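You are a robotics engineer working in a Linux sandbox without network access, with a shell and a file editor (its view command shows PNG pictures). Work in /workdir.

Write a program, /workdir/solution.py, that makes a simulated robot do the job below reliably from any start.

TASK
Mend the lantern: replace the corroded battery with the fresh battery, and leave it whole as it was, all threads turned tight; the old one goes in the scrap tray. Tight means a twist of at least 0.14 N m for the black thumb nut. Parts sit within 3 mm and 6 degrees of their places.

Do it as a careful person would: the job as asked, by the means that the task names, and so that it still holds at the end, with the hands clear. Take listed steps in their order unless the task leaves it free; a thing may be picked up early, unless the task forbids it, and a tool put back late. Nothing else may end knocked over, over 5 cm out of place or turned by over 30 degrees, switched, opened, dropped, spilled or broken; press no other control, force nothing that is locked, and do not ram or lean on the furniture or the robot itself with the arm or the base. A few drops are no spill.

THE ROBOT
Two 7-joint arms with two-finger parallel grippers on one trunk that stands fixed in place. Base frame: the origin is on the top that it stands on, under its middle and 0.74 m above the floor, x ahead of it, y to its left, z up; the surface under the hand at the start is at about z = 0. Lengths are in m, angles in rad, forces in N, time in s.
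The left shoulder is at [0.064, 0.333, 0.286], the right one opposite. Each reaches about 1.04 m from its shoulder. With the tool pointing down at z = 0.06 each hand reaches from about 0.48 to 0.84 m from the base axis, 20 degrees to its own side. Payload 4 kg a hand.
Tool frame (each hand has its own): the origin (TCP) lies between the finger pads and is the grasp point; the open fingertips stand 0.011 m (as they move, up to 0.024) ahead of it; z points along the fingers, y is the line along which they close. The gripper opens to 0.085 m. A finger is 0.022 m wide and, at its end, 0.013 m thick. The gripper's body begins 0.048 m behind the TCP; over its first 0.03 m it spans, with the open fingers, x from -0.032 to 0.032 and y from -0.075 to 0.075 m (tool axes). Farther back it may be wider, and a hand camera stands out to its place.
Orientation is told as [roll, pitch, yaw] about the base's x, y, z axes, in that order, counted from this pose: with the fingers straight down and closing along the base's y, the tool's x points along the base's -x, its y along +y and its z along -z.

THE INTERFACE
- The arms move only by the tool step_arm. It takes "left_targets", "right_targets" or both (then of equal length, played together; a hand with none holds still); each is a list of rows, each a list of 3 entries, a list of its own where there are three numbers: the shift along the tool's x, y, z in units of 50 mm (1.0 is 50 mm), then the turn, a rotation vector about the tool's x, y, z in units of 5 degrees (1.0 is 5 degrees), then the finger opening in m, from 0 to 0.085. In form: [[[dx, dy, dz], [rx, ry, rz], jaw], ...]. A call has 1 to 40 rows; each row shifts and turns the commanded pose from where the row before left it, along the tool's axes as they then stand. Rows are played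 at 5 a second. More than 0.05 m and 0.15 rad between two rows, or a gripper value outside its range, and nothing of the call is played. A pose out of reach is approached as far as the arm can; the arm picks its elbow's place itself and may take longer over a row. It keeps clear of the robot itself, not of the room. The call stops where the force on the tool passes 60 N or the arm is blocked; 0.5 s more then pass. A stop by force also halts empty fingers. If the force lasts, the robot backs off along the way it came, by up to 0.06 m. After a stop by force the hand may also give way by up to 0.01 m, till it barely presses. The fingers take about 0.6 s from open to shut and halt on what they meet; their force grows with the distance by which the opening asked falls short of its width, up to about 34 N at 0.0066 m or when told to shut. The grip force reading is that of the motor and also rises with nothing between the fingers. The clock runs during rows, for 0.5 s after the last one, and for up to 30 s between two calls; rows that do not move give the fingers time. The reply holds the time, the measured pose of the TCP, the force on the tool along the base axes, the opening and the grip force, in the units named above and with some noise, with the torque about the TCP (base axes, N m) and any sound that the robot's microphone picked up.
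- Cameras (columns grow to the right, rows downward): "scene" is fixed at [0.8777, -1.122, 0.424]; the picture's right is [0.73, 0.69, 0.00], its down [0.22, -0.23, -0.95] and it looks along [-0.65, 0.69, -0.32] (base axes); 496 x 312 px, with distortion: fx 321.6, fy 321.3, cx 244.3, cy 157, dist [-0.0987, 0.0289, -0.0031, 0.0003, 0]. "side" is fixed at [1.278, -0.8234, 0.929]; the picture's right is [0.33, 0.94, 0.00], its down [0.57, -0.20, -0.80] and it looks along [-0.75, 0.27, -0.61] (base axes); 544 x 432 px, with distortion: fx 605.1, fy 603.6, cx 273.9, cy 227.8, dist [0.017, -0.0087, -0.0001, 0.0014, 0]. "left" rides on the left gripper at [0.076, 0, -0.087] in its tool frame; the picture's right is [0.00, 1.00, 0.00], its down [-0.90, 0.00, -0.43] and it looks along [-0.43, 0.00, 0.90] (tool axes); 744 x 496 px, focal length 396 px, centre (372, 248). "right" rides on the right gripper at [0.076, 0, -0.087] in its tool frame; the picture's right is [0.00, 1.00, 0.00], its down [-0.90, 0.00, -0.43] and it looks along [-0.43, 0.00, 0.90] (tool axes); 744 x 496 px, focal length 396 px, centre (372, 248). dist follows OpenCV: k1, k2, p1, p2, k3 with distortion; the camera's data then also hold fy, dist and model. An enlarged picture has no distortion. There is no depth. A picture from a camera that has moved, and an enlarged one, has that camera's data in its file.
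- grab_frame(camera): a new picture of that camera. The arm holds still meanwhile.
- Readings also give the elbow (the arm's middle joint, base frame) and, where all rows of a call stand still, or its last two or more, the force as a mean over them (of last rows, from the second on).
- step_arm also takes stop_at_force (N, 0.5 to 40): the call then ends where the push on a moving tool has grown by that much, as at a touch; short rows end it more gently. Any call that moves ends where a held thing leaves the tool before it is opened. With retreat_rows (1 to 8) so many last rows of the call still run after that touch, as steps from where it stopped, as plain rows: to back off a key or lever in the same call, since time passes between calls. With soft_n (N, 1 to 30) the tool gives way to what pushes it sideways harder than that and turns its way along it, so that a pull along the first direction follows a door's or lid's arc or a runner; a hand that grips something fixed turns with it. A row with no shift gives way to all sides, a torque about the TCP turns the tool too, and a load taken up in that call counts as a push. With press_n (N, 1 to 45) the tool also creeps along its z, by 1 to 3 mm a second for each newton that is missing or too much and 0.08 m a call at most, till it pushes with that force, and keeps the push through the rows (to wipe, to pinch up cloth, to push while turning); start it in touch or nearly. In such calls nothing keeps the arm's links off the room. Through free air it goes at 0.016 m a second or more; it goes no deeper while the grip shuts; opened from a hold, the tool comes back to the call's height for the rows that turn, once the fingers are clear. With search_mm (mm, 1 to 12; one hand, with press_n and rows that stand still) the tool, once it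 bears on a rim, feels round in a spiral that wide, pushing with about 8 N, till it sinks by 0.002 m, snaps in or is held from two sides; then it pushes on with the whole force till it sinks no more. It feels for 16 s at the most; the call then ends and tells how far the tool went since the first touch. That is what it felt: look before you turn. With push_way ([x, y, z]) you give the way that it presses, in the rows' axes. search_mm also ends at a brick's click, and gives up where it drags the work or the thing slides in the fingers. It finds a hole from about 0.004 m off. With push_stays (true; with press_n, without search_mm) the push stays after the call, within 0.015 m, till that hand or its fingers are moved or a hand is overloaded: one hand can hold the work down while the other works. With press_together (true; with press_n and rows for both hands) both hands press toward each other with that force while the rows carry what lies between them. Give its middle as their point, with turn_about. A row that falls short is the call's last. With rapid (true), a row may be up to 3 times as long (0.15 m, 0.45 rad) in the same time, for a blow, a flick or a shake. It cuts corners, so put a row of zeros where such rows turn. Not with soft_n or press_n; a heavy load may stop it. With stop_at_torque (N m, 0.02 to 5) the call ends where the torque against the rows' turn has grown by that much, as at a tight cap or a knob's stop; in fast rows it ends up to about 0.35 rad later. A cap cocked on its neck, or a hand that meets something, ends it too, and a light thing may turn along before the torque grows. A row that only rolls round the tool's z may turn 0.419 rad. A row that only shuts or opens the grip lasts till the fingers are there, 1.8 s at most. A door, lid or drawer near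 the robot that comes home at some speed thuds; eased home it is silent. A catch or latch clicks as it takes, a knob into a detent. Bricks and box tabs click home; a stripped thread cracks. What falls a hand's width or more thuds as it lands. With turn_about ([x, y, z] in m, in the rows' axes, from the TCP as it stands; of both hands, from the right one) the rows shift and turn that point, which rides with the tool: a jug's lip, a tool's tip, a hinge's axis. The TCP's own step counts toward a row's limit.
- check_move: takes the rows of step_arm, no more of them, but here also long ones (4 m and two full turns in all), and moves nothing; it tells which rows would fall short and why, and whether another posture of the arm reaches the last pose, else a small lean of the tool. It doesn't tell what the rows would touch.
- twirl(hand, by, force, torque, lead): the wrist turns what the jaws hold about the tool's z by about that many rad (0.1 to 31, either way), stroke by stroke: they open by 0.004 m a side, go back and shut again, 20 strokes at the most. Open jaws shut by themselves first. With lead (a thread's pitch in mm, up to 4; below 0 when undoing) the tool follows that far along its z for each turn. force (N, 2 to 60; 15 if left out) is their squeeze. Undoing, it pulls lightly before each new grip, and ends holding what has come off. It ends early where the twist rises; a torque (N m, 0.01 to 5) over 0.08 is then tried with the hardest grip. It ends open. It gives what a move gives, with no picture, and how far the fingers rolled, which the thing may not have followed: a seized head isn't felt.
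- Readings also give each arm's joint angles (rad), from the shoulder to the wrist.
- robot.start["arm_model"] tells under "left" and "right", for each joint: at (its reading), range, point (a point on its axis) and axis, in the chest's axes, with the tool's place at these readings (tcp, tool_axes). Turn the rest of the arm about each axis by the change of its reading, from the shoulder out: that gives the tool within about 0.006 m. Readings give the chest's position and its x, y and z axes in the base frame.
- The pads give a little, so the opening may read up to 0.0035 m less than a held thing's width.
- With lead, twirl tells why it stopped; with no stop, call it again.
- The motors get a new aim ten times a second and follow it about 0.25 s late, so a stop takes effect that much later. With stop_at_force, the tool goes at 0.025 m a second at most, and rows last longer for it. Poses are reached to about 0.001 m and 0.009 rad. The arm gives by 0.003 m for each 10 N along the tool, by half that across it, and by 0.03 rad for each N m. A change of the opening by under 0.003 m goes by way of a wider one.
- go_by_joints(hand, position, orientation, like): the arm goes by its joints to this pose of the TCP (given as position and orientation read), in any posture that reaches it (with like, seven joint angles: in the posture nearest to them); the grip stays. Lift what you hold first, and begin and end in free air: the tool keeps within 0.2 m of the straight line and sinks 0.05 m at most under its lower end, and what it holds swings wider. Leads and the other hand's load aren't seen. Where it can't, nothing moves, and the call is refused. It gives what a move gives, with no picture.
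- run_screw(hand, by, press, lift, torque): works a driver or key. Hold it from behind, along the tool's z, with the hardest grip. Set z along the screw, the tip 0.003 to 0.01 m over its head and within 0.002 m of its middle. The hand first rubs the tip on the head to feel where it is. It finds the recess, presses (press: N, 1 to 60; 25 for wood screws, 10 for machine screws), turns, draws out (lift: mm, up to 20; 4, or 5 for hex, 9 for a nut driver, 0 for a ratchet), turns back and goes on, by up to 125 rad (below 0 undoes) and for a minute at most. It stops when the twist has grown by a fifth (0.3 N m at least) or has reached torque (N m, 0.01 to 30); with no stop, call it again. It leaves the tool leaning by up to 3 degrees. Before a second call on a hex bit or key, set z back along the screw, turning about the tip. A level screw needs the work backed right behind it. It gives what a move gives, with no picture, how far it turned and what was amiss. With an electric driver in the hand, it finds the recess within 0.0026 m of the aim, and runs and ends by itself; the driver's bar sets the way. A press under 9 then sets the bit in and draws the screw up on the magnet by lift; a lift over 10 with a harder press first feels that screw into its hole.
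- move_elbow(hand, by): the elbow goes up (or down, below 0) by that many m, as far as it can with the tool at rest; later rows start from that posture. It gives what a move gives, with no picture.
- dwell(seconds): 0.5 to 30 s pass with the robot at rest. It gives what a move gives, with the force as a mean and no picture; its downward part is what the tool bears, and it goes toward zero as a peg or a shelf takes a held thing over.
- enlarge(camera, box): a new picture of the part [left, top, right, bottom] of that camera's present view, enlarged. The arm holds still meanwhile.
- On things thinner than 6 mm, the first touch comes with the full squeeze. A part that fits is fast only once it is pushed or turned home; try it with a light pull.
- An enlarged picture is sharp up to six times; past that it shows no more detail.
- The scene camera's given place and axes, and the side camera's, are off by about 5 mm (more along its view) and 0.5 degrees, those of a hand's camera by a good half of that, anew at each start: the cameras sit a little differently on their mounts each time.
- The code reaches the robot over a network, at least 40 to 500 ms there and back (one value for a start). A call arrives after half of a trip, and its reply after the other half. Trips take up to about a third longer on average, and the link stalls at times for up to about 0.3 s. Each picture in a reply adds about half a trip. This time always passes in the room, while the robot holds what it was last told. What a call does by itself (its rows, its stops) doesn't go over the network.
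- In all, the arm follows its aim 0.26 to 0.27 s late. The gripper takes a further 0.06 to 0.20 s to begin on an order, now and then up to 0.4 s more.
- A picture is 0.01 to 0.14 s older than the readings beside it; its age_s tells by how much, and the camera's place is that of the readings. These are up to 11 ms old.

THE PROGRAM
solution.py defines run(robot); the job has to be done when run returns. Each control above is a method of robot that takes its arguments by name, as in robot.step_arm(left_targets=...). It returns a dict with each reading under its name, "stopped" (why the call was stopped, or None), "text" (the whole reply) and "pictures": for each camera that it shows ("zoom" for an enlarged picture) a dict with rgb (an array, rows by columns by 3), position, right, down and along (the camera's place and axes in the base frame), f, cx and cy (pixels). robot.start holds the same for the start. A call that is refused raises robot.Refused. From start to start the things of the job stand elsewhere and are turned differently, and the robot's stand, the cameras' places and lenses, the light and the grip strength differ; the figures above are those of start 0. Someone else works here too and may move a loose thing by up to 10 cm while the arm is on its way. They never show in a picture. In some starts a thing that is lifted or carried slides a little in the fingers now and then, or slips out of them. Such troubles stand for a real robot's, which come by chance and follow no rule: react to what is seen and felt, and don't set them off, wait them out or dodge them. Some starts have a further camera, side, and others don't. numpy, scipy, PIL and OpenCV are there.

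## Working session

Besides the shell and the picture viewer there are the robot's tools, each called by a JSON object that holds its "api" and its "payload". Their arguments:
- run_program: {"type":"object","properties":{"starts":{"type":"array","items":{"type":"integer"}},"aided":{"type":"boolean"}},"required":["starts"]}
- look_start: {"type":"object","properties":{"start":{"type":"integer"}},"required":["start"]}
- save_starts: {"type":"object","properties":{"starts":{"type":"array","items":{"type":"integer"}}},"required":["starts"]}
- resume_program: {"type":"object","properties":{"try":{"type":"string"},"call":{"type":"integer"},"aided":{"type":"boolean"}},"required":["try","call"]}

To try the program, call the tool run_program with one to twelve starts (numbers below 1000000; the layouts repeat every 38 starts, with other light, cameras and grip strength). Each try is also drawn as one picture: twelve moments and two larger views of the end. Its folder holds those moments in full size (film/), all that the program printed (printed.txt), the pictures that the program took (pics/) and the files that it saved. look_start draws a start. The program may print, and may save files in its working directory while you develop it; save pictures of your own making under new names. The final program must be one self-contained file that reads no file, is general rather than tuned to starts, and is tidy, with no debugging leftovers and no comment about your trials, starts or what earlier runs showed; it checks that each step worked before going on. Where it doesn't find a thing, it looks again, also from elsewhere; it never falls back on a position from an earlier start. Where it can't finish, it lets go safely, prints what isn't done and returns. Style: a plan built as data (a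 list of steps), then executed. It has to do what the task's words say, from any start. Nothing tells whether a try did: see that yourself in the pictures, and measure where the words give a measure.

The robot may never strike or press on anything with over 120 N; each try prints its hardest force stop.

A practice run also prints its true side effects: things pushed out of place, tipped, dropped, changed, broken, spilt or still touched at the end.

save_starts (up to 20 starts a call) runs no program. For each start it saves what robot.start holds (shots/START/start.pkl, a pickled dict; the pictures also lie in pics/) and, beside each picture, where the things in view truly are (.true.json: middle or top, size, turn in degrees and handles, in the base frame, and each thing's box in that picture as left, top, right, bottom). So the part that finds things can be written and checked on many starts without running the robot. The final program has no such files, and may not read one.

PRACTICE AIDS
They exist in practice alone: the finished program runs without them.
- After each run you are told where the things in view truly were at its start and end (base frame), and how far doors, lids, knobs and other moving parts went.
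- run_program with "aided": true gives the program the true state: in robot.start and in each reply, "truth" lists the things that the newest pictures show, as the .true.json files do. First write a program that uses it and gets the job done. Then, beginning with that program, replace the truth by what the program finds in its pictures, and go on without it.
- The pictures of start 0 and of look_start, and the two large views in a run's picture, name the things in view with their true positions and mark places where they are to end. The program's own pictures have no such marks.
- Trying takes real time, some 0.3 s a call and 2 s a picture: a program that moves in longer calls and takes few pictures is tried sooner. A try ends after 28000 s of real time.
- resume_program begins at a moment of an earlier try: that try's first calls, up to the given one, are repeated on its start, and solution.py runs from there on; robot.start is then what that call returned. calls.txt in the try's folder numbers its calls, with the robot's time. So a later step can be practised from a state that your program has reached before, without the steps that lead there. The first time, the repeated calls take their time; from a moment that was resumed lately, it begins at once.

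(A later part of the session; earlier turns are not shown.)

```bash
cd /workdir; wc -l src/*.py; cat src/a_geometry.py src/b_things.py
```

```text
   224 src/a_geometry.py
    30 src/b_things.py
   251 src/c_vision.py
   226 src/d_body.py
   280 src/e_scene.py
   388 src/f_planner.py
   612 src/g_job.py
  2011 total
"""Mend the lantern: swap its corroded battery for the fresh one and close it up tight again."""
import copy
import heapq
import itertools
import math
from functools import lru_cache

import cv2
import numpy as np
from scipy.sparse.csgraph import dijkstra
from scipy.spatial import KDTree
from scipy.spatial.transform import Rotation

PI = np.pi
UP = np.array([0.0, 0.0, 1.0])


# ---------------------------------------------------------------- frames and solids

def twist(six):
    """The frame for a shift and a rotation vector."""
    pose = np.eye(4)
    pose[:3, :3] = cv2.Rodrigues(np.array(six[3:], float))[0]
    pose[:3, 3] = six[:3]
    return pose


def untwist(pose):
    return np.r_[pose[:3, 3], Rotation.from_matrix(pose[:3, :3]).as_rotvec()]


def frame(xyz=(0, 0, 0), yaw=0.0, pitch=0.0, roll=0.0):
    return twist([*xyz, 0, 0, yaw]) @ twist([0, 0, 0, 0, pitch, 0]) @ twist([0, 0, 0, roll, 0, 0])


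def inverse(pose):
    back = np.eye(4)
    back[:3, :3] = pose[:3, :3].T
    back[:3, 3] = -pose[:3, 3] @ pose[:3, :3]
    return back


def carry(pose, points):
    return np.asarray(points, float) @ pose[:3, :3].T + pose[:3, 3]


def shifted(pose, by):
    moved = pose.copy()
    moved[:3, 3] += by
    return moved


def at_height(pose, z):
    return shifted(pose, UP * (z - pose[2, 3]))


def heading(pose):
    return np.arctan2(pose[1, 0], pose[0, 0])


def tilt(pose):
    return np.arccos(np.clip(pose[2, 2], -1, 1))


def wrap(angle):
    return (angle + PI) % (2 * PI) - PI


def apart(one, other):
    """Distance and angle between two frames."""
    gap = untwist(inverse(one) @ other)
    return np.linalg.norm(gap[:3]), np.linalg.norm(gap[3:])


def within(one, other, distance, angle):
    return np.less(apart(one, other), (distance, angle)).all()


def between(one, other, share):
    """The frame that lies this share of the way from one frame to the other."""
    return one @ twist(share * untwist(inverse(one) @ other))


def ramp(value, low, high):
    return np.clip((value - low) / (high - low), 0, 1)


class Block:
    """A box whose upright edges may be rounded, up to a cylinder.

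    Its outline is looked for in pictures if it has a colour, drawn in by `taper` at the foot; a cylinder that lies
    on its side has the colour `flank`. A solid block stops hands, an opaque one hides things.
    """

    def __init__(self, pose, size, corner=0.0, colour=None, flank=None, taper=0.0, solid=True, opaque=None):
        self.pose, self.half, self.corner = pose, np.array(size, float) / 2, corner
        self.colours, self.taper, self.solid = (colour, flank), taper, solid
        self.opaque, self.round = solid if opaque is None else opaque, corner >= self.half[:2].max()
        self.lying = self.round and abs(pose[2, 2]) < 0.8
        self.colour = flank if self.lying else colour
        self.bounds = pose[:3, 3] + np.outer((-1, 1), np.abs(pose[:3, :3]) @ self.half)

    def placed(self, pose):
        return Block(pose @ self.pose, 2 * self.half, self.corner, *self.colours, self.taper, self.solid, self.opaque)

    def local(self, points):
        return (points - self.pose[:3, 3]) @ self.pose[:3, :3]

    def ring(self, count):
        """Points spread evenly round the block at half its height, and the outward directions there (own axes)."""
        steps = np.linspace(0, PI / 2, 9)
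        corners = [(self.half[:2] - self.corner) * signs + self.corner * np.array([np.cos(a), np.sin(a)])
                   for quarter, signs in enumerate([(1, 1), (-1, 1), (-1, -1), (1, -1)])
                   for a in steps + quarter * PI / 2]
        corners = np.array(corners + corners[:1])
        sides = np.diff(corners, axis=0)
        lengths = np.linalg.norm(sides, axis=1)
        ends = np.cumsum(lengths)
        along = (np.arange(count) + 0.5) / count * ends[-1]
        side = np.searchsorted(ends, along)
        way = sides[side] / lengths[side, None]
        points = corners[side + 1] - way * (ends[side] - along)[:, None]
        return np.c_[points, np.zeros(count)], np.c_[way[:, 1], -way[:, 0], np.zeros(count)]

    def grid(self, spacing):
        """Points all through the block."""
        lines = [np.linspace(-h, h, int(2 * h / spacing) + 2) for h in self.half]
        points = np.stack(np.meshgrid(*lines), -1).reshape(-1, 3)
        if self.round:
            points[:, :2] /= np.maximum(np.hypot(*points.T[:2]) / self.corner, 1)[:, None]
        return carry(self.pose, points)

    def distance(self, points):
        out = np.abs(self.local(points)) - self.half
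        x, y = out[..., 0] + self.corner, out[..., 1] + self.corner
        side = np.hypot(np.maximum(x, 0), np.maximum(y, 0)) + np.minimum(np.maximum(x, y), 0) - self.corner
        z = out[..., 2]
        return np.hypot(np.maximum(side, 0), np.maximum(z, 0)) + np.minimum(np.maximum(side, z), 0)

    def entry(self, eye, points, grow=0.0):
        """How far along each way from the eye to a point this block is entered: 0 to 1, or infinity."""
        start = self.local(eye)
        way = self.local(points) - start
        way = np.where(np.abs(way) < 1e-9, 1e-9, way)
        half = np.maximum(self.half + grow, 1e-5)
        one, other = (-half - start) / way, (half - start) / way
        first, last = np.minimum(one, other).max(-1), np.maximum(one, other).min(-1)
        if self.round:
            a = (way[..., :2] ** 2).sum(-1)
            b = (way[..., :2] * start[..., :2]).sum(-1)
            square = b * b - a * ((start[..., :2] ** 2).sum(-1) - half[0] ** 2)
            root = np.sqrt(np.maximum(square, 0))
            first = np.maximum(first, (-b - root) / a)
            last = np.where(square > 0, np.minimum(last, (root - b) / a), -1.0)
        return np.where((first < last) & (last > 0) & (first < 1), np.maximum(first, 0), np.inf)


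def box(length, width, low, high, x=0.0, y=0.0, **kind):
    return Block(frame((x, y, (low + high) / 2)), (length, width, high - low), **kind)


def disc(diameter, low, high, x=0.0, y=0.0, **kind):
    return box(diameter, diameter, low, high, x, y, corner=diameter / 2, **kind)


def rod(start, end, radius):
    start, end = np.asarray(start, float), np.asarray(end, float)
    way = end - start
    pose = frame((start + end) / 2, np.arctan2(way[1], way[0]), np.arctan2(np.hypot(*way[:2]), way[2]))
    return Block(pose, (2 * radius, 2 * radius, np.linalg.norm(way)), corner=radius)


def open_box(length, width, height, wall, floor, corner, **look):
    """A box that is open at the top: its outline, floor and four walls."""
    return ([box(length, width, 0, height, corner=corner, solid=False, **look),
             box(length - corner, width - corner, 0, floor)]
            + [box(wall, width - corner, 0, height, x=side * (length - wall) / 2) for side in (-1, 1)]
            + [box(length - corner, wall, 0, height, y=side * (width - wall) / 2) for side in (-1, 1)])


def near(blocks, points, reach):
    """The numbers of the blocks that may come this near to the box round the points."""
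    bounds = np.reshape([block.bounds for block in blocks], (-1, 2, 3))
    return np.flatnonzero(((bounds[:, 0] < points.max(0) + reach) & (bounds[:, 1] > points.min(0) - reach)).all(1))


def hidden(blocks, eye, points, grow=0.0):
    covered = np.zeros(len(points), bool)
    for index in near(blocks, np.vstack([points, eye]), grow):
        if blocks[index].opaque:
            covered |= blocks[index].entry(eye, points, grow) < 1
    return covered


def gaps(blocks, balls):
    """The gap between each block and the nearest of these balls (x, y, z, radius); wide gaps count as 0.07 m."""
    found = np.full(len(blocks), 0.07)
    for group in (balls[balls[:, 3] > 0], balls[balls[:, 3] == 0]):
        for index in near(blocks, group[:, :3], 0.07 + group[:, 3].max()) if len(group) else ():
            if blocks[index].solid:
                found[index] = (blocks[index].distance(group[:, :3]) - group[:, 3]).min(initial=found[index])
    return found


def clearance(blocks, balls):
    return gaps(blocks, balls).min(initial=0.07)


def room_at(blocks, points):
    """How far each point is from the nearest solid block."""
    return np.min([block.distance(points) for block in blocks if block.solid], 0)


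def as_balls(blocks):
    points = np.vstack([block.grid(0.02) for block in blocks if block.solid])
    return np.c_[points, np.zeros(len(points))]


def placed(blocks, pose):
    return [block.placed(pose) for block in blocks]


def moved_balls(pose, balls):
    return np.c_[carry(pose, balls[:, :3]), balls[:, 3]]


# ---------------------------------------------------------------- the things of the job

STUD = 0.064
LANTERN = (open_box(0.1542, 0.0994, 0.068, 0.0035, 0.005, 0.01, colour="red", taper=0.004)
           + [disc(0.008, 0, 0.159, x=side * STUD) for side in (-1, 1)])
HOOD = ([box(0.156, 0.1, 0.009, 0.015, colour="red"), disc(0.066, 0, 0.009),
         box(0.057, 0.013, 0.035, 0.044, corner=0.002, colour="dark")]
        + [box(0.008, 0.013, 0.015, 0.035, x=side * 0.0245) for side in (-1, 1)])
DECK = [box(0.156, 0.1, 0.0005, 0.004, colour="light"), disc(0.068, 0.004, 0.01), disc(0.024, 0.004, 0.066)]
GLOBE = [disc(0.0525, 0, 0.07, colour="shade", taper=-0.003, solid=False),
         disc(0.058, 0, 0.07, flank="glass", opaque=False),
         disc(0.0525, 0.07, 0.07, colour="shade", solid=False), disc(0.0585, 0.07, 0.07, colour="glint", solid=False)]
NUT = [disc(0.0215, 0.006, 0.018, colour="dark", flank="dark"), disc(0.014, 0, 0.006, flank="dark"),
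       disc(0.0052, 0.018, 0.018, colour="shade", solid=False)]
BAR = [box(0.086, 0.016, 0, 0.014, colour="yellow", taper=0.0005)]
POLES = [box(0.0141, 0.0141, 0.048, 0.048, x=0.0411, y=y, colour=colour, solid=False)
         for y, colour in ((-0.0131, "red"), (0.0131, "blue"))]
FRESH = [box(0.1025, 0.0465, 0, 0.0467, corner=0.002, colour="dark")] + POLES
CORRODED = [box(0.1025, 0.0465, 0, 0.0467, corner=0.002, colour="any")] + POLES
TRAY_FLOOR = 0.004
TRAY = open_box(0.169, 0.129, 0.032, 0.003, TRAY_FLOOR, 0.01, colour="blue", taper=0.002)
EASEL = frame((0, 0, 0.044), roll=PI / 3)
LEAFLET = [box(0.107, 0.069, 0, 0, colour="red", solid=False).placed(EASEL),
           box(0.42, 0.3, -0.005, 0, x=-0.137, y=0.103, colour="paper", solid=False, opaque=True).placed(EASEL),
           box(0.435, 0.3, -0.005, 0, x=-0.137, y=0.103, opaque=False).placed(EASEL),
           box(0.42, 0.13, 0, 0.004, x=-0.137, y=0.106), box(0.34, 0.06, 0, 0.13, x=-0.137, y=0.11)]
TABLE = [box(1.4, 0.74, -0.001, 0, colour="light", solid=False)]
WALL = box(4, 0.2, -0.74, 1.5, y=0.47, opaque=False)
```

```bash
cd /workdir; cat src/g_job.py
```

```text
# ---------------------------------------------------------------- the job

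NUDGES = [(0, 0), (-0.0015, 0), (0.0015, 0)]
PITCH = 0.0008
NUT_HELD, NUT_LOOSE = 0.018, 0.032
TIGHT = 0.22


class Job:
    """The steps of the plan, and the skills that they are made of. A step that raises Trouble can be done again."""

    def __init__(self, robot):
        self.robot, self.scene = robot, Scene(robot)
        self.planner = Planner(self.scene)
        self.lantern, self.tray, self.things = self.scene.lantern, self.scene.tray, self.scene.things
        self.overviews, self.lost, self.origin = [], [], None

    # -- moving about

    def move(self, arm, goal):
        if within(arm.pose, goal, 0.02, 0.2):
            return arm.go(goal)
        if arm.jaw > SLIM and not self.scene.riders(arm):
            arm.grip(SLIM)
        for _ in range(5):
            route = self.planner.route(arm, goal, now=True)
            if route is None:
                break
            try:
                for pose, joints in route:
                    arm.swing(joints)
                return
            except self.robot.Refused:
                self.planner.barred_swings.append((arm.pose, pose))
        self.planner.barred_poses.append((arm, goal))
        raise Trouble("the arm found no way")

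    def stow(self, arm):
        home = arm.chain.forward(arm.home)[0]
        if apart(arm.pose, home)[0] > 0.02:
            self.move(arm, home)

    def travel(self, arm, goal):
        self.stow(self.scene.other(arm))
        self.move(arm, goal)

    # -- looking

    def find_table(self):
        scene = self.scene
        self.overviews = [scene.view(arm) for arm in scene.arms]
        self.overviews += [View(self.robot.grab_frame(camera=name)["pictures"][name], scene.robot_blocks())
                           for name in self.robot.start["pictures"] if name not in ("left", "right")]
        scene.find_table(self.overviews)
        for arm in scene.arms:
            self.planner.allot(arm)

    def scan(self):
        """Takes pictures from above that together show the table as far as the arms reach."""
        scene, views = self.scene, []
        cells = lattice(np.zeros(3), 1, 0.05)
        cells = cells[[min(arm.chain.radius(cell) for arm in scene.arms) < 0.7 for cell in cells]]
        unseen = np.ones(len(cells), bool)
        while len(views) < 7:
            wanted = cells[unseen & scene.on_table(cells, 0.02)]
            offers = [(share * len(wanted) - 8 * (arm is not self.planner.worker), share * len(wanted), arm, pose)
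                      for arm in scene.arms if len(wanted)
                      for share, pose in itertools.islice(self.planner.overlooks(arm, wanted, self.overviews), 1)]
            _, gain, arm, pose = max(offers, key=lambda offer: offer[0], default=(0, 0, None, None))
            if gain < 12:
                break
            self.travel(arm, pose)
            views.append(scene.view(arm))
            self.overviews.append(views[-1])
            unseen &= ~(views[-1].shows(cells, scene.solids()) & (np.linalg.norm(cells - views[-1].eye, axis=1) < 0.75))
        return views

    def find(self, *names):
        """Searches the whole table for things."""
        views, missing = self.scan(), []
        if self.planner.ground is UNEXPLORED:
            self.scene.find_table(self.overviews)
        for thing in (self.things[name] for name in names):
            matches = [self.scene.search(thing, [view], np.zeros(3), 1) for view in views]
            best = max(filter(None, matches), key=lambda match: match.worth, default=None)
            if best is None:
                missing.append(thing.name)
            else:
                thing.rest(None, best.pose)
        if missing:
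            raise Trouble(f"the {missing[0]} is not to be seen")

    def survey(self):
        self.find(*(name for name in ("tray", "lantern", "leaflet", "fresh battery") if not self.things[name].known))
        self.planner.ground = FLOOR

    def close_views(self, thing, count, arm=None):
        """Takes pictures of a thing from near by, each from another side, and hands out those taken so far."""
        arms, views = [arm] if arm else sorted(self.scene.arms, key=lambda each: (
            each is not self.planner.worker, each.chain.radius(thing.pose[:3, 3]))), []
        for _ in range(count):
            offers = ((each, pose) for each in arms for share, pose in itertools.islice(
                self.planner.viewpoints(each, thing, [view.eye for view in views]), 1) if share > 0.3)
            arm, pose = next(offers, (None, None))
            if arm is None:
                return
            self.travel(arm, pose)
            views.append(self.scene.view(arm))
            yield views

    def look_at(self, thing, arm=None):
        """Looks at a thing closely, from as many sides as it takes, and then all over the table."""
        if not any(self.scene.sight(thing, views[-1:]).good for views in self.close_views(thing, 3, arm)):
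            self.find(thing.bearers[-1].name)
            if thing.base is not None:
                self.lost.append(thing)
            raise Trouble(f"the {thing.name} was not where it had been")

    def hunt(self, thing):
        """Looks for a thing that has fallen, near by and else all over the table, and then closely where it is."""
        def traced():
            return any(len(views) > 1 and self.scene.trace(thing, views[-2:]) for views in self.close_views(thing, 4))

        if not traced():
            self.find(thing.name)
        if not traced():
            raise Trouble(f"the {thing.name} is not to be made out")

    def calibrate(self, arm, thing):
        """Fits the mount of a hand's camera to pictures of a thing from all sides; tells whether they agree."""
        model, views, arm.mount = self.scene.model(thing), [], None
        middle, top = thing.pose[:3, 3], as_balls(model)[:, 2].max()
        for roll, rise in ((-2.1, 0.08), (-0.7, 0.16), (0.7, 0.08), (2.1, 0.16)):
            poses = [arm.chain.upright(spot + (top + rise) * UP, roll) for spot in lattice(middle, 0.09, 0.03)]
            for share, pose in itertools.islice(self.planner.vantages(
                    arm, poses, middle[None] + top * UP, lambda pose: np.linalg.norm(pose[:2, 3] - middle[:2])), 1):
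                if share:
                    self.travel(arm, pose)
                    views.append(self.scene.view(arm))
        if len(views) > 1:
            match = Match(model, thing.pose, views, self.scene.solids(thing), reaches=(24, 14, 8, 4, 3, 3))
            if match.share > 0.7:
                thing.rest(thing.base, match.pose)
                arm.mount = match.mount
        return arm.mount is not None

    def find_contacts(self):
        """Finds out which way round the battery and its bar lie in the open lantern."""
        bar, old, fresh = (self.things[name] for name in ("bar", "corroded battery", "fresh battery"))
        self.look_at(self.lantern, self.planner.worker)
        view = self.planner.worker.view
        fits = [Match(BAR, self.lantern.pose @ frame(yaw=turn) @ bar.seat, [view], []) for turn in BOTH_WAYS]
        if fits[0].good == fits[1].good:
            raise Trouble("the bar is not to be seen")
        for thing in (bar, old, fresh):
            thing.seat = frame(yaw=PI * fits[1].good) @ thing.seat
        bar.place, old.place = bar.seat, old.seat

    # -- taking and putting

    def expect(self, thing, pose, play):
        if not within(pose, thing.pose, play, 0.15):
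            raise Trouble(f"the {thing.name} has moved")

    def hover_over(self, thing, arm, grip):
        """Brings a hand over a thing, and makes sure that it is still there."""
        planned = thing.pose
        self.travel(arm, hover(planned @ grip, thing.base))
        if not self.scene.sight(thing, [self.scene.view(arm)]).good:
            self.look_at(thing)
            self.expect(thing, planned, 0.012)
            self.travel(arm, hover(planned @ grip, thing.base))
        self.expect(thing, planned, 0.012)

    def reach_for(self, thing, arm, grip):
        """Brings the open fingers round a thing, and watches it on the way."""
        self.hover_over(thing, arm, grip)
        arm.grip(thing.opening)
        depth = as_balls(placed(self.scene.model(thing), thing.pose))[:, 2].max() - (thing.pose @ grip)[2, 3] + 0.04
        for height, play, aim in ((depth, 0.012, 0.001), (0, 0.004, 0.0007)):
            planned, goal = thing.pose, shifted(thing.pose @ grip, height * UP)
            arm.line(goal, 0.005, stop_at_force=3)
            if self.scene.sight(thing, [self.scene.view(arm)]).absent or apart(arm.pose, goal)[0] > 0.004:
                raise Trouble(f"the fingers do not get round the {thing.name}")
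            self.expect(thing, planned, play)
            arm.settle(shifted(thing.pose @ grip, height * UP), aim)

    def check_grip(self, thing, arm):
        if not arm.holds(thing.width):
            raise Trouble(f"the {thing.name} is not between the fingers")

    def take(self, thing, arm, grip, lift=None):
        for target in (thing.bearers[-1], self.tray, self.lantern):
            if arm.mount is None and not target.round:
                self.calibrate(arm, target)
        base, upright_nut = thing.base, thing.blocks is NUT and not thing.lying
        threaded = upright_nut and base is self.lantern and np.hypot(*(thing.place - thing.seat)[:2, 3]) < 0.006
        if threaded:
            grip = inverse(thing.pose) @ arm.chain.upright((thing.pose @ grip)[:3, 3], -SWEEP)
        self.reach_for(thing, arm, grip)
        arm.grip(thing.width - 0.009)
        self.check_grip(thing, arm)
        if threaded:
            self.unscrew(thing, arm)
        turn = heading(inverse(thing.pose) @ arm.pose @ DOWN) if upright_nut else 0
        thing.rest(arm, thing.pose @ frame(yaw=turn))
        thing.place[1, 3] = 0
        thing.gripped, start = thing.place, arm.pose
        if base is self.lantern:
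            stuck = arm.line(shifted(start, thing.mouth * UP), 0.005, stop_at_force=thing.weight + 3)
            self.check_grip(thing, arm)
            if stuck:
                arm.touch(arm.pose[2, 3] - start[2, 3], force=thing.weight + 6)
                self.release(thing, base)
                self.lost.append(thing)
                raise Trouble(f"the {thing.name} sticks")
        arm.go(hover(start, base) if lift is None else shifted(start, lift * UP), step=0.01)
        self.check_grip(thing, arm)
        self.scene.sight_held(thing)

    def slide(self, thing):
        """Presses on a thing with the shut fingers, and slides it over the table to where a hand gets round it."""
        way = self.planner.slide(thing)
        if way is None:
            raise Trouble(f"no hand gets at the {thing.name}")
        arm, press, goal = way
        self.hover_over(thing, arm, press)
        arm.grip(0)
        arm.go(shifted(thing.pose @ press, 0.01 * UP), step=0.005, stop_at_force=3)
        if not arm.touch(0.02):
            raise Trouble(f"the {thing.name} is not under the fingers")
        force, before = 8 + 2 * thing.weight, arm.pose
        arm.press(0.01, force)
        arm.line(shifted(arm.pose, goal[:3, 3] - thing.pose[:3, 3]), 0.004, press_n=force, push_way=arm.downward)
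        thing.rest(None, shifted(thing.pose, (arm.pose - before)[:3, 3] * (1, 1, 0)))
        arm.play(arm.relax() + arm.rise(0.02))
        self.lift_clear(arm)
        self.look_at(thing)

    def pick_up(self, thing, takers):
        way = self.planner.first_grip(thing, takers)
        for remedy in (self.look_at, self.slide) if thing.base is None else (self.look_at,):
            if way is None:
                remedy(thing)
                way = self.planner.first_grip(thing, takers)
        if way is None:
            raise Trouble(f"no hand gets at the {thing.name}")
        self.take(thing, *way)

    def set_down(self, thing, goal):
        """Lowers the held thing by feel till it stands; it may hang lower in the fingers than it seems."""
        arm = thing.base
        above = shifted(goal, min(thing.pose[2, 3] - goal[2, 3], 0.03) * UP)
        arm.go(above @ inverse(thing.place), step=0.005, stop_at_force=3)
        met = arm.touch(thing.pose[2, 3] - goal[2, 3] + 0.01)
        self.check_grip(thing, arm)
        if not met or thing.pose[2, 3] > goal[2, 3] + 0.022:
            raise Trouble(f"the {thing.name} does not come to stand")

    def insert(self, thing):
        """Lets the held part sink into its seat; feels round for the way in where it catches."""
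        arm, goal, slack = thing.base, self.lantern.pose @ thing.seat, min(thing.mouth / 5, 0.006)
        arm.go(shifted(goal, (thing.mouth + 0.005) * UP) @ inverse(thing.place), step=0.005, stop_at_force=3)
        self.scene.sight_held(thing)
        for nudge in NUDGES:
            self.scene.confirm(self.lantern, arm.view)
            arm.settle(goal @ frame((*nudge, thing.mouth)) @ inverse(thing.place))
            arm.press(thing.mouth + 0.003)
            for feel in (False, True):
                if feel:
                    arm.feel_round()
                    arm.press(thing.pose[2, 3] - goal[2, 3] + 0.003)
                self.check_grip(thing, arm)
                if thing.pose[2, 3] - goal[2, 3] > slack:
                    self.scene.sight_held(thing)
                if abs(thing.pose[2, 3] - goal[2, 3]) < slack and arm.force[2] > 1.5 - thing.weight:
                    return
        raise Trouble(f"the {thing.name} does not go down to its place")

    def release(self, thing, base):
        arm, pose = thing.base, thing.pose
        arm.grip(thing.opening)
        (thing.rest if thing.lying else thing.stand)(base, pose)
        arm.go(shifted(arm.pose, 0.04 * UP), step=0.005, stop_at_force=6)
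        arm.go(hover(shifted(arm.pose, -0.04 * UP), base), step=0.01)

    def put(self, thing, base, place):
        """Puts the held thing on the table or in another thing, at a pose given in the frame of that."""
        arm, goal = thing.base, place if base is None else base.pose @ place
        self.travel(arm, hover(goal @ inverse(thing.place), base))
        self.check_grip(thing, arm)
        self.scene.sight_held(thing)
        if base is not None:
            self.scene.confirm(base, arm.view)
        if base is not self.lantern:
            self.set_down(thing, goal)
        elif thing.blocks is NUT:
            self.screw_on(thing, arm)
        else:
            self.insert(thing)
        self.release(thing, base)

    def set_aside(self, thing, takers):
        arm, grip = thing.base, inverse(thing.gripped)
        place = self.planner.parking(thing, arm, grip, takers or [(0, arm, grip)])
        if place is None:
            raise Trouble(f"there is no free place for the {thing.name}")
        self.planner.barred_places.append(disc(0.08, 0, 0.05, *place[:2, 3]))
        self.put(thing, None, place)
        self.planner.barred_places.pop()

    def stand_up(self, thing):
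        """Stands up a round thing that lies on its side; it may first have to be laid in a better place."""
        if thing.blocks is GLOBE and thing.dropped_at is not None and not thing.held:
            # Its ends look alike, but it fell over with its top away from where it came down.
            if carry(inverse(thing.pose), thing.dropped_at)[2] > 0.035:
                thing.rest(thing.base, thing.pose @ frame((0, 0, 0.07), pitch=PI))
        turners = self.planner.priced(thing.turners)
        for _ in range(3):
            if not thing.held:
                self.pick_up(thing, turners)
            self.set_aside(thing, turners)
            self.look_at(thing)
            if not thing.lying:
                return
        raise Trouble(f"the {thing.name} does not stay upright")

    def bring(self, thing, base, places):
        """Brings a thing to one of these places in a base, by way of the table if no one grip serves both ends."""
        planner = self.planner
        self.look_at(base, planner.worker if base is self.lantern else None)
        for _ in range(4):
            goals = [base.pose @ place for place in places]
            ends = planner.options(thing, base, goals)
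            takers = [(0, arm, grip) for _, arm, grip, _ in ends]
            if not thing.held:
                self.pick_up(thing, takers)
            arm, grip = thing.base, inverse(thing.place)
            if thing.blocks is NUT:
                goals = [frame(goals[0][:3, 3], heading(arm.chain.upright(goals[0][:3, 3], SWEEP) @ thing.place))]
            suited = arm is planner.worker and any(within(grip, hold, 0.005, 0.1) for hold in thing.grips)
            ways = planner.options(thing, base, goals, [(0, arm, grip)])
            if ways and (suited or base is not self.lantern):
                return self.put(thing, base, inverse(base.pose) @ ways[0][3])
            self.set_aside(thing, takers)
        raise Trouble(f"no grip takes the {thing.name} to the {base.name}")

    def haul(self, goal):
        """Carries the closed lantern by its handle, low over the table."""
        lantern = self.lantern
        way = self.planner.haul(goal, self.planner.options(lantern, None, [lantern.pose]))
        if way is None:
            raise Trouble("there is no way to carry the lantern")
        arm, grip, stops = way
        self.take(lantern, arm, grip, stops[0][2, 3])
        for stop in stops[1:]:
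            arm.go(stop @ inverse(lantern.place), step=0.008, stop_at_force=8)
            self.check_grip(lantern, arm)
        self.set_down(lantern, goal)
        self.release(lantern, None)
        self.look_at(lantern)
        self.expect(lantern, goal, 0.015)

    # -- threads

    def on_thread(self, arm):
        """Pulls lightly on the nut in the fingers; tells whether the thread holds it."""
        start = arm.pose[2, 3]
        for _ in range(8):
            arm.play(arm.rise(0.0012 + GIVE * max(arm.force[2], 0)) + arm.still(3))
            if arm.force[2] < -2.5:
                return True
            if arm.pose[2, 3] > start + 0.0025:
                return False
        raise Trouble("the hand does not rise")

    def unscrew(self, nut, arm):
        """Turns the gripped nut, stroke by stroke, till a light pull lifts it."""
        offset, start = inverse(arm.pose) @ nut.pose, arm.pose
        for stroke in range(25):
            self.check_grip(nut, arm)
            if not self.on_thread(arm):
                nut.rest(nut.base, shifted(arm.pose, (0, 0, -offset[2, 3])) @ DOWN)
                return arm.grip(nut.width - 0.009)
            if stroke:
                self.regrip(arm, shifted(start, min(stroke * PITCH * SWEEP / PI, 0.005) * UP), -SWEEP)
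            else:
                arm.play(arm.still(4), press_n=8)
                arm.play(arm.roll(0.8, 0.1), press_n=8)
            arm.play(arm.relax() + arm.roll(SWEEP - arm.rolled) + arm.still(2), stop_at_torque=0.18)
        raise Trouble("the nut does not come off")

    def regrip(self, arm, pose, roll):
        """Opens the fingers a little, goes to the place of that pose and rolls back. The next row shuts them."""
        arm.jaw = NUT_LOOSE
        shift = (inverse(arm.pose) @ pose)[:3, 3]
        arm.play(arm.still() + arm.relax() + [arm.row(shift)] + arm.roll(roll - arm.rolled))
        arm.jaw = NUT_HELD

    def screw_on(self, nut, arm):
        """Starts the held nut on its stud and runs it down till it meets the hood."""
        arm.go(at_height(arm.pose, nut.seat[2, 3] + nut.mouth + 0.005 + nut.place[2, 3]), step=0.005, stop_at_force=3)
        self.scene.sight_held(nut)
        planned = self.lantern.pose
        self.scene.sight(self.lantern, [arm.view])
        self.expect(self.lantern, planned, 0.008)
        seat = (self.lantern.pose @ nut.seat)[:3, 3]
        arm.settle(frame(seat + nut.mouth * UP, heading(nut.pose)) @ inverse(nut.place))
        arm.press(nut.mouth + 0.003, 4)
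        landed = nut.pose[2, 3]
        if landed > seat[2] + 0.0055:
            arm.feel_round()
        self.check_grip(nut, arm)
        if nut.pose[2, 3] < landed - 0.004:
            raise Trouble("the nut went down beside its stud")
        arm.play(arm.roll(-2 * SWEEP), press_n=4)
        if not self.on_thread(arm):
            raise Trouble("the nut did not take the thread")
        nut.rest(self.lantern, self.lantern.pose @ nut.seat)
        self.run_down(nut, arm, 0.0045)
        nut.rest(arm, nut.pose)

    def run_down(self, nut, arm, gap):
        """Turns a nut that has about this far to go, stroke by stroke, till the twist rises."""
        lowest = at_height(arm.pose, (nut.pose @ nut.grips[0])[2, 3])
        for stroke in range(20):
            self.regrip(arm, shifted(lowest, max(gap - stroke * PITCH * SWEEP / PI, 0) * UP), SWEEP)
            stopped = arm.play(arm.still() + arm.roll(-2 * SWEEP), stop_at_torque=0.12)
            self.check_grip(nut, arm)
            if stopped:
                return
        raise Trouble("the nut does not come down on the hood")

    def tighten(self, name):
        """Turns a nut to the torque, and takes a new grip to feel that it stays there."""
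        nut, arm = self.things[name], self.planner.worker
        grip = inverse(nut.pose) @ arm.chain.upright(nut.pose[:3, 3] + 0.0295 * UP, 1.0)
        self.reach_for(nut, arm, grip)
        for _ in range(6):
            arm.grip(0)
            self.check_grip(nut, arm)
            arm.play(arm.still(2), press_n=10)
            before = arm.pose
            stopped = arm.play(arm.roll(-0.9, 0.03), press_n=10, stop_at_torque=TIGHT)
            arm.grip(nut.opening)
            if stopped and apart(before, arm.pose)[1] < 0.06:
                return arm.go(hover(arm.pose, self.lantern), step=0.01)
            if not stopped:
                self.run_down(nut, arm, 0.002)
                self.regrip(arm, at_height(arm.pose, (nut.pose @ grip)[2, 3]), 1.0)
        raise Trouble("the nut does not get tight")

    # -- steps

    def make_room(self):
        """Chooses the working arm, and carries the lantern to where that gets at all of it."""
        self.look_at(self.lantern)
        if self.origin is None:
            self.origin = self.lantern.pose
        self.planner.worker, goal = self.planner.workplace()
        if goal is not None:
            self.haul(goal)

    def true_up(self):
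        if not self.calibrate(self.planner.worker, self.lantern):
            self.make_room()
            raise Trouble("the pictures of the lantern do not agree")

    def take_off(self, name):
        part = self.things[name]
        if not part.held and (part.pose[2, 3] > 0.003 or tilt(part.pose) > 0.2):
            self.pick_up(part, [])
        if part.held:
            self.set_aside(part, [])

    def scrap(self, name):
        thing = self.things[name]

        def scrapped():
            return thing.base is self.tray and (np.abs(thing.place[:3, 3]) < (0.05, 0.035, 0.012)).all()

        if not scrapped():
            self.bring(thing, self.tray, [frame((0, 0, TRAY_FLOOR), yaw) for yaw in np.arange(12) * PI / 6])
        self.look_at(thing)
        if not scrapped():
            raise Trouble(f"the {name} is not well in the tray")

    def put_in(self, name):
        part = self.things[name]
        if not part.seated:
            self.bring(part, self.lantern, [part.seat])
        if self.scene.sight(part, [self.scene.view(self.planner.worker)]).absent or not part.seated:
            self.lost.append(part)
            raise Trouble(f"the {name} is not seen in its place")

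    def return_lantern(self):
        """Carries the lantern back to where it stood, or as near to that as a hand gets."""
        self.look_at(self.lantern)
        here = self.lantern.pose
        ways = self.planner.options(self.lantern, None, [here])
        for goal in (between(self.origin, here, share) for share in np.linspace(0, 1, 9)):
            if within(here, goal, 0.015, 0.15):
                return
            if self.planner.haul(goal, ways):
                return self.haul(goal)

    def clear_hands(self):
        for arm in self.scene.arms:
            self.stow(arm)

    # -- after trouble

    def note_loss(self, thing):
        """Takes a thing that has left the fingers to lie as high as it can, till it has been seen again."""
        x, y, z = thing.dropped_at = thing.pose[:3, 3]
        for base, top in ((self.lantern, 0.181), (self.tray, 0.032), (None, 0.0)):
            if base is None or base is not thing and np.hypot(*(base.pose[:2, 3] - (x, y))) < 0.13:
                thing.rest(None, frame((x, y, min(z, top)), heading(thing.pose)))
                return self.lost.append(thing)

    def lift_clear(self, arm):
        """Takes a hand straight up, with what it holds. The lantern, and a part that sticks, are let go."""
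        for thing in self.scene.riders(arm):
            if not arm.holds(thing.width):
                self.note_loss(thing)
        load = self.scene.riders(arm)
        if not load and arm.jaw < arm.width - 0.002:
            arm.grip(min(arm.width + 0.008, OPEN))
        if self.lantern in load:
            arm.touch(self.lantern.pose[2, 3] + 0.01)
            return self.release(self.lantern, None)
        over_lantern = self.lantern.known and np.hypot(*(arm.pose - self.lantern.pose)[:2, 3]) < 0.17
        height = 0.25 if over_lantern else 0.15
        if arm.pose[2, 3] < height - 0.005:
            stuck = arm.line(at_height(arm.pose, height), 0.005, stop_at_force=5 + sum(thing.weight for thing in load))
            if stuck and load:
                arm.grip(load[0].opening)
                self.note_loss(load[0])
                self.lift_clear(arm)

    def recover(self):
        """Lifts the hands clear, finds what has been lost, and stands up what has fallen over."""
        for arm in self.scene.arms:
            self.lift_clear(arm)
        while self.lost:
            self.hunt(self.lost[-1])
            self.lost.pop()
        for thing in self.things.values():
            if thing.lying:
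                self.stand_up(thing)

    def let_go(self):
        """Ends the work unfinished: sets down what a hand holds, and takes the hands away."""
        self.lost.clear()
        for arm in self.scene.arms:
            self.lift_clear(arm)
            for thing in self.scene.riders(arm):
                self.set_aside(thing, [])
        self.clear_hands()


PLAN = [
    ("find the table", Job.find_table),
    ("find the things on it", Job.survey),
    ("make room to work on the lantern", Job.make_room),
    ("true up the hand's camera", Job.true_up),
    ("take off the first nut", Job.take_off, "first nut"),
    ("take off the second nut", Job.take_off, "second nut"),
    ("take off the hood", Job.take_off, "hood"),
    ("take off the globe", Job.take_off, "globe"),
    ("take off the deck", Job.take_off, "deck"),
    ("see which way the battery lies", Job.find_contacts),
    ("take out the bar", Job.take_off, "bar"),
    ("scrap the corroded battery", Job.scrap, "corroded battery"),
    ("put in the fresh battery", Job.put_in, "fresh battery"),
    ("put back the bar", Job.put_in, "bar"),
    ("put back the deck", Job.put_in, "deck"),
    ("put back the globe", Job.put_in, "globe"),
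    ("put back the hood", Job.put_in, "hood"),
    ("screw on the second nut", Job.put_in, "second nut"),
    ("screw on the first nut", Job.put_in, "first nut"),
    ("tighten the first nut", Job.tighten, "first nut"),
    ("tighten the second nut", Job.tighten, "second nut"),
    ("return the lantern to its place", Job.return_lantern),
    ("take the hands away", Job.clear_hands),
]


def attempt(job, words, step, *arguments):
    """Does a step, and again after trouble; tells whether it worked."""
    job.planner.unbar()
    for repeat in range(8):
        try:
            if repeat:
                job.recover()
            step(job, *arguments)
            return True
        except (Trouble, job.robot.Refused) as trouble:
            print(f"To {words}: {trouble}.")
    return False


def run(robot):
    job = Job(robot)
    for index, step in enumerate(PLAN):
        if not attempt(job, *step):
            attempt(job, "let go", Job.let_go)
            print("Not done: " + "; ".join(words for words, *_ in PLAN[index:]) + ".")
            return
    print("The lantern is mended.")
```

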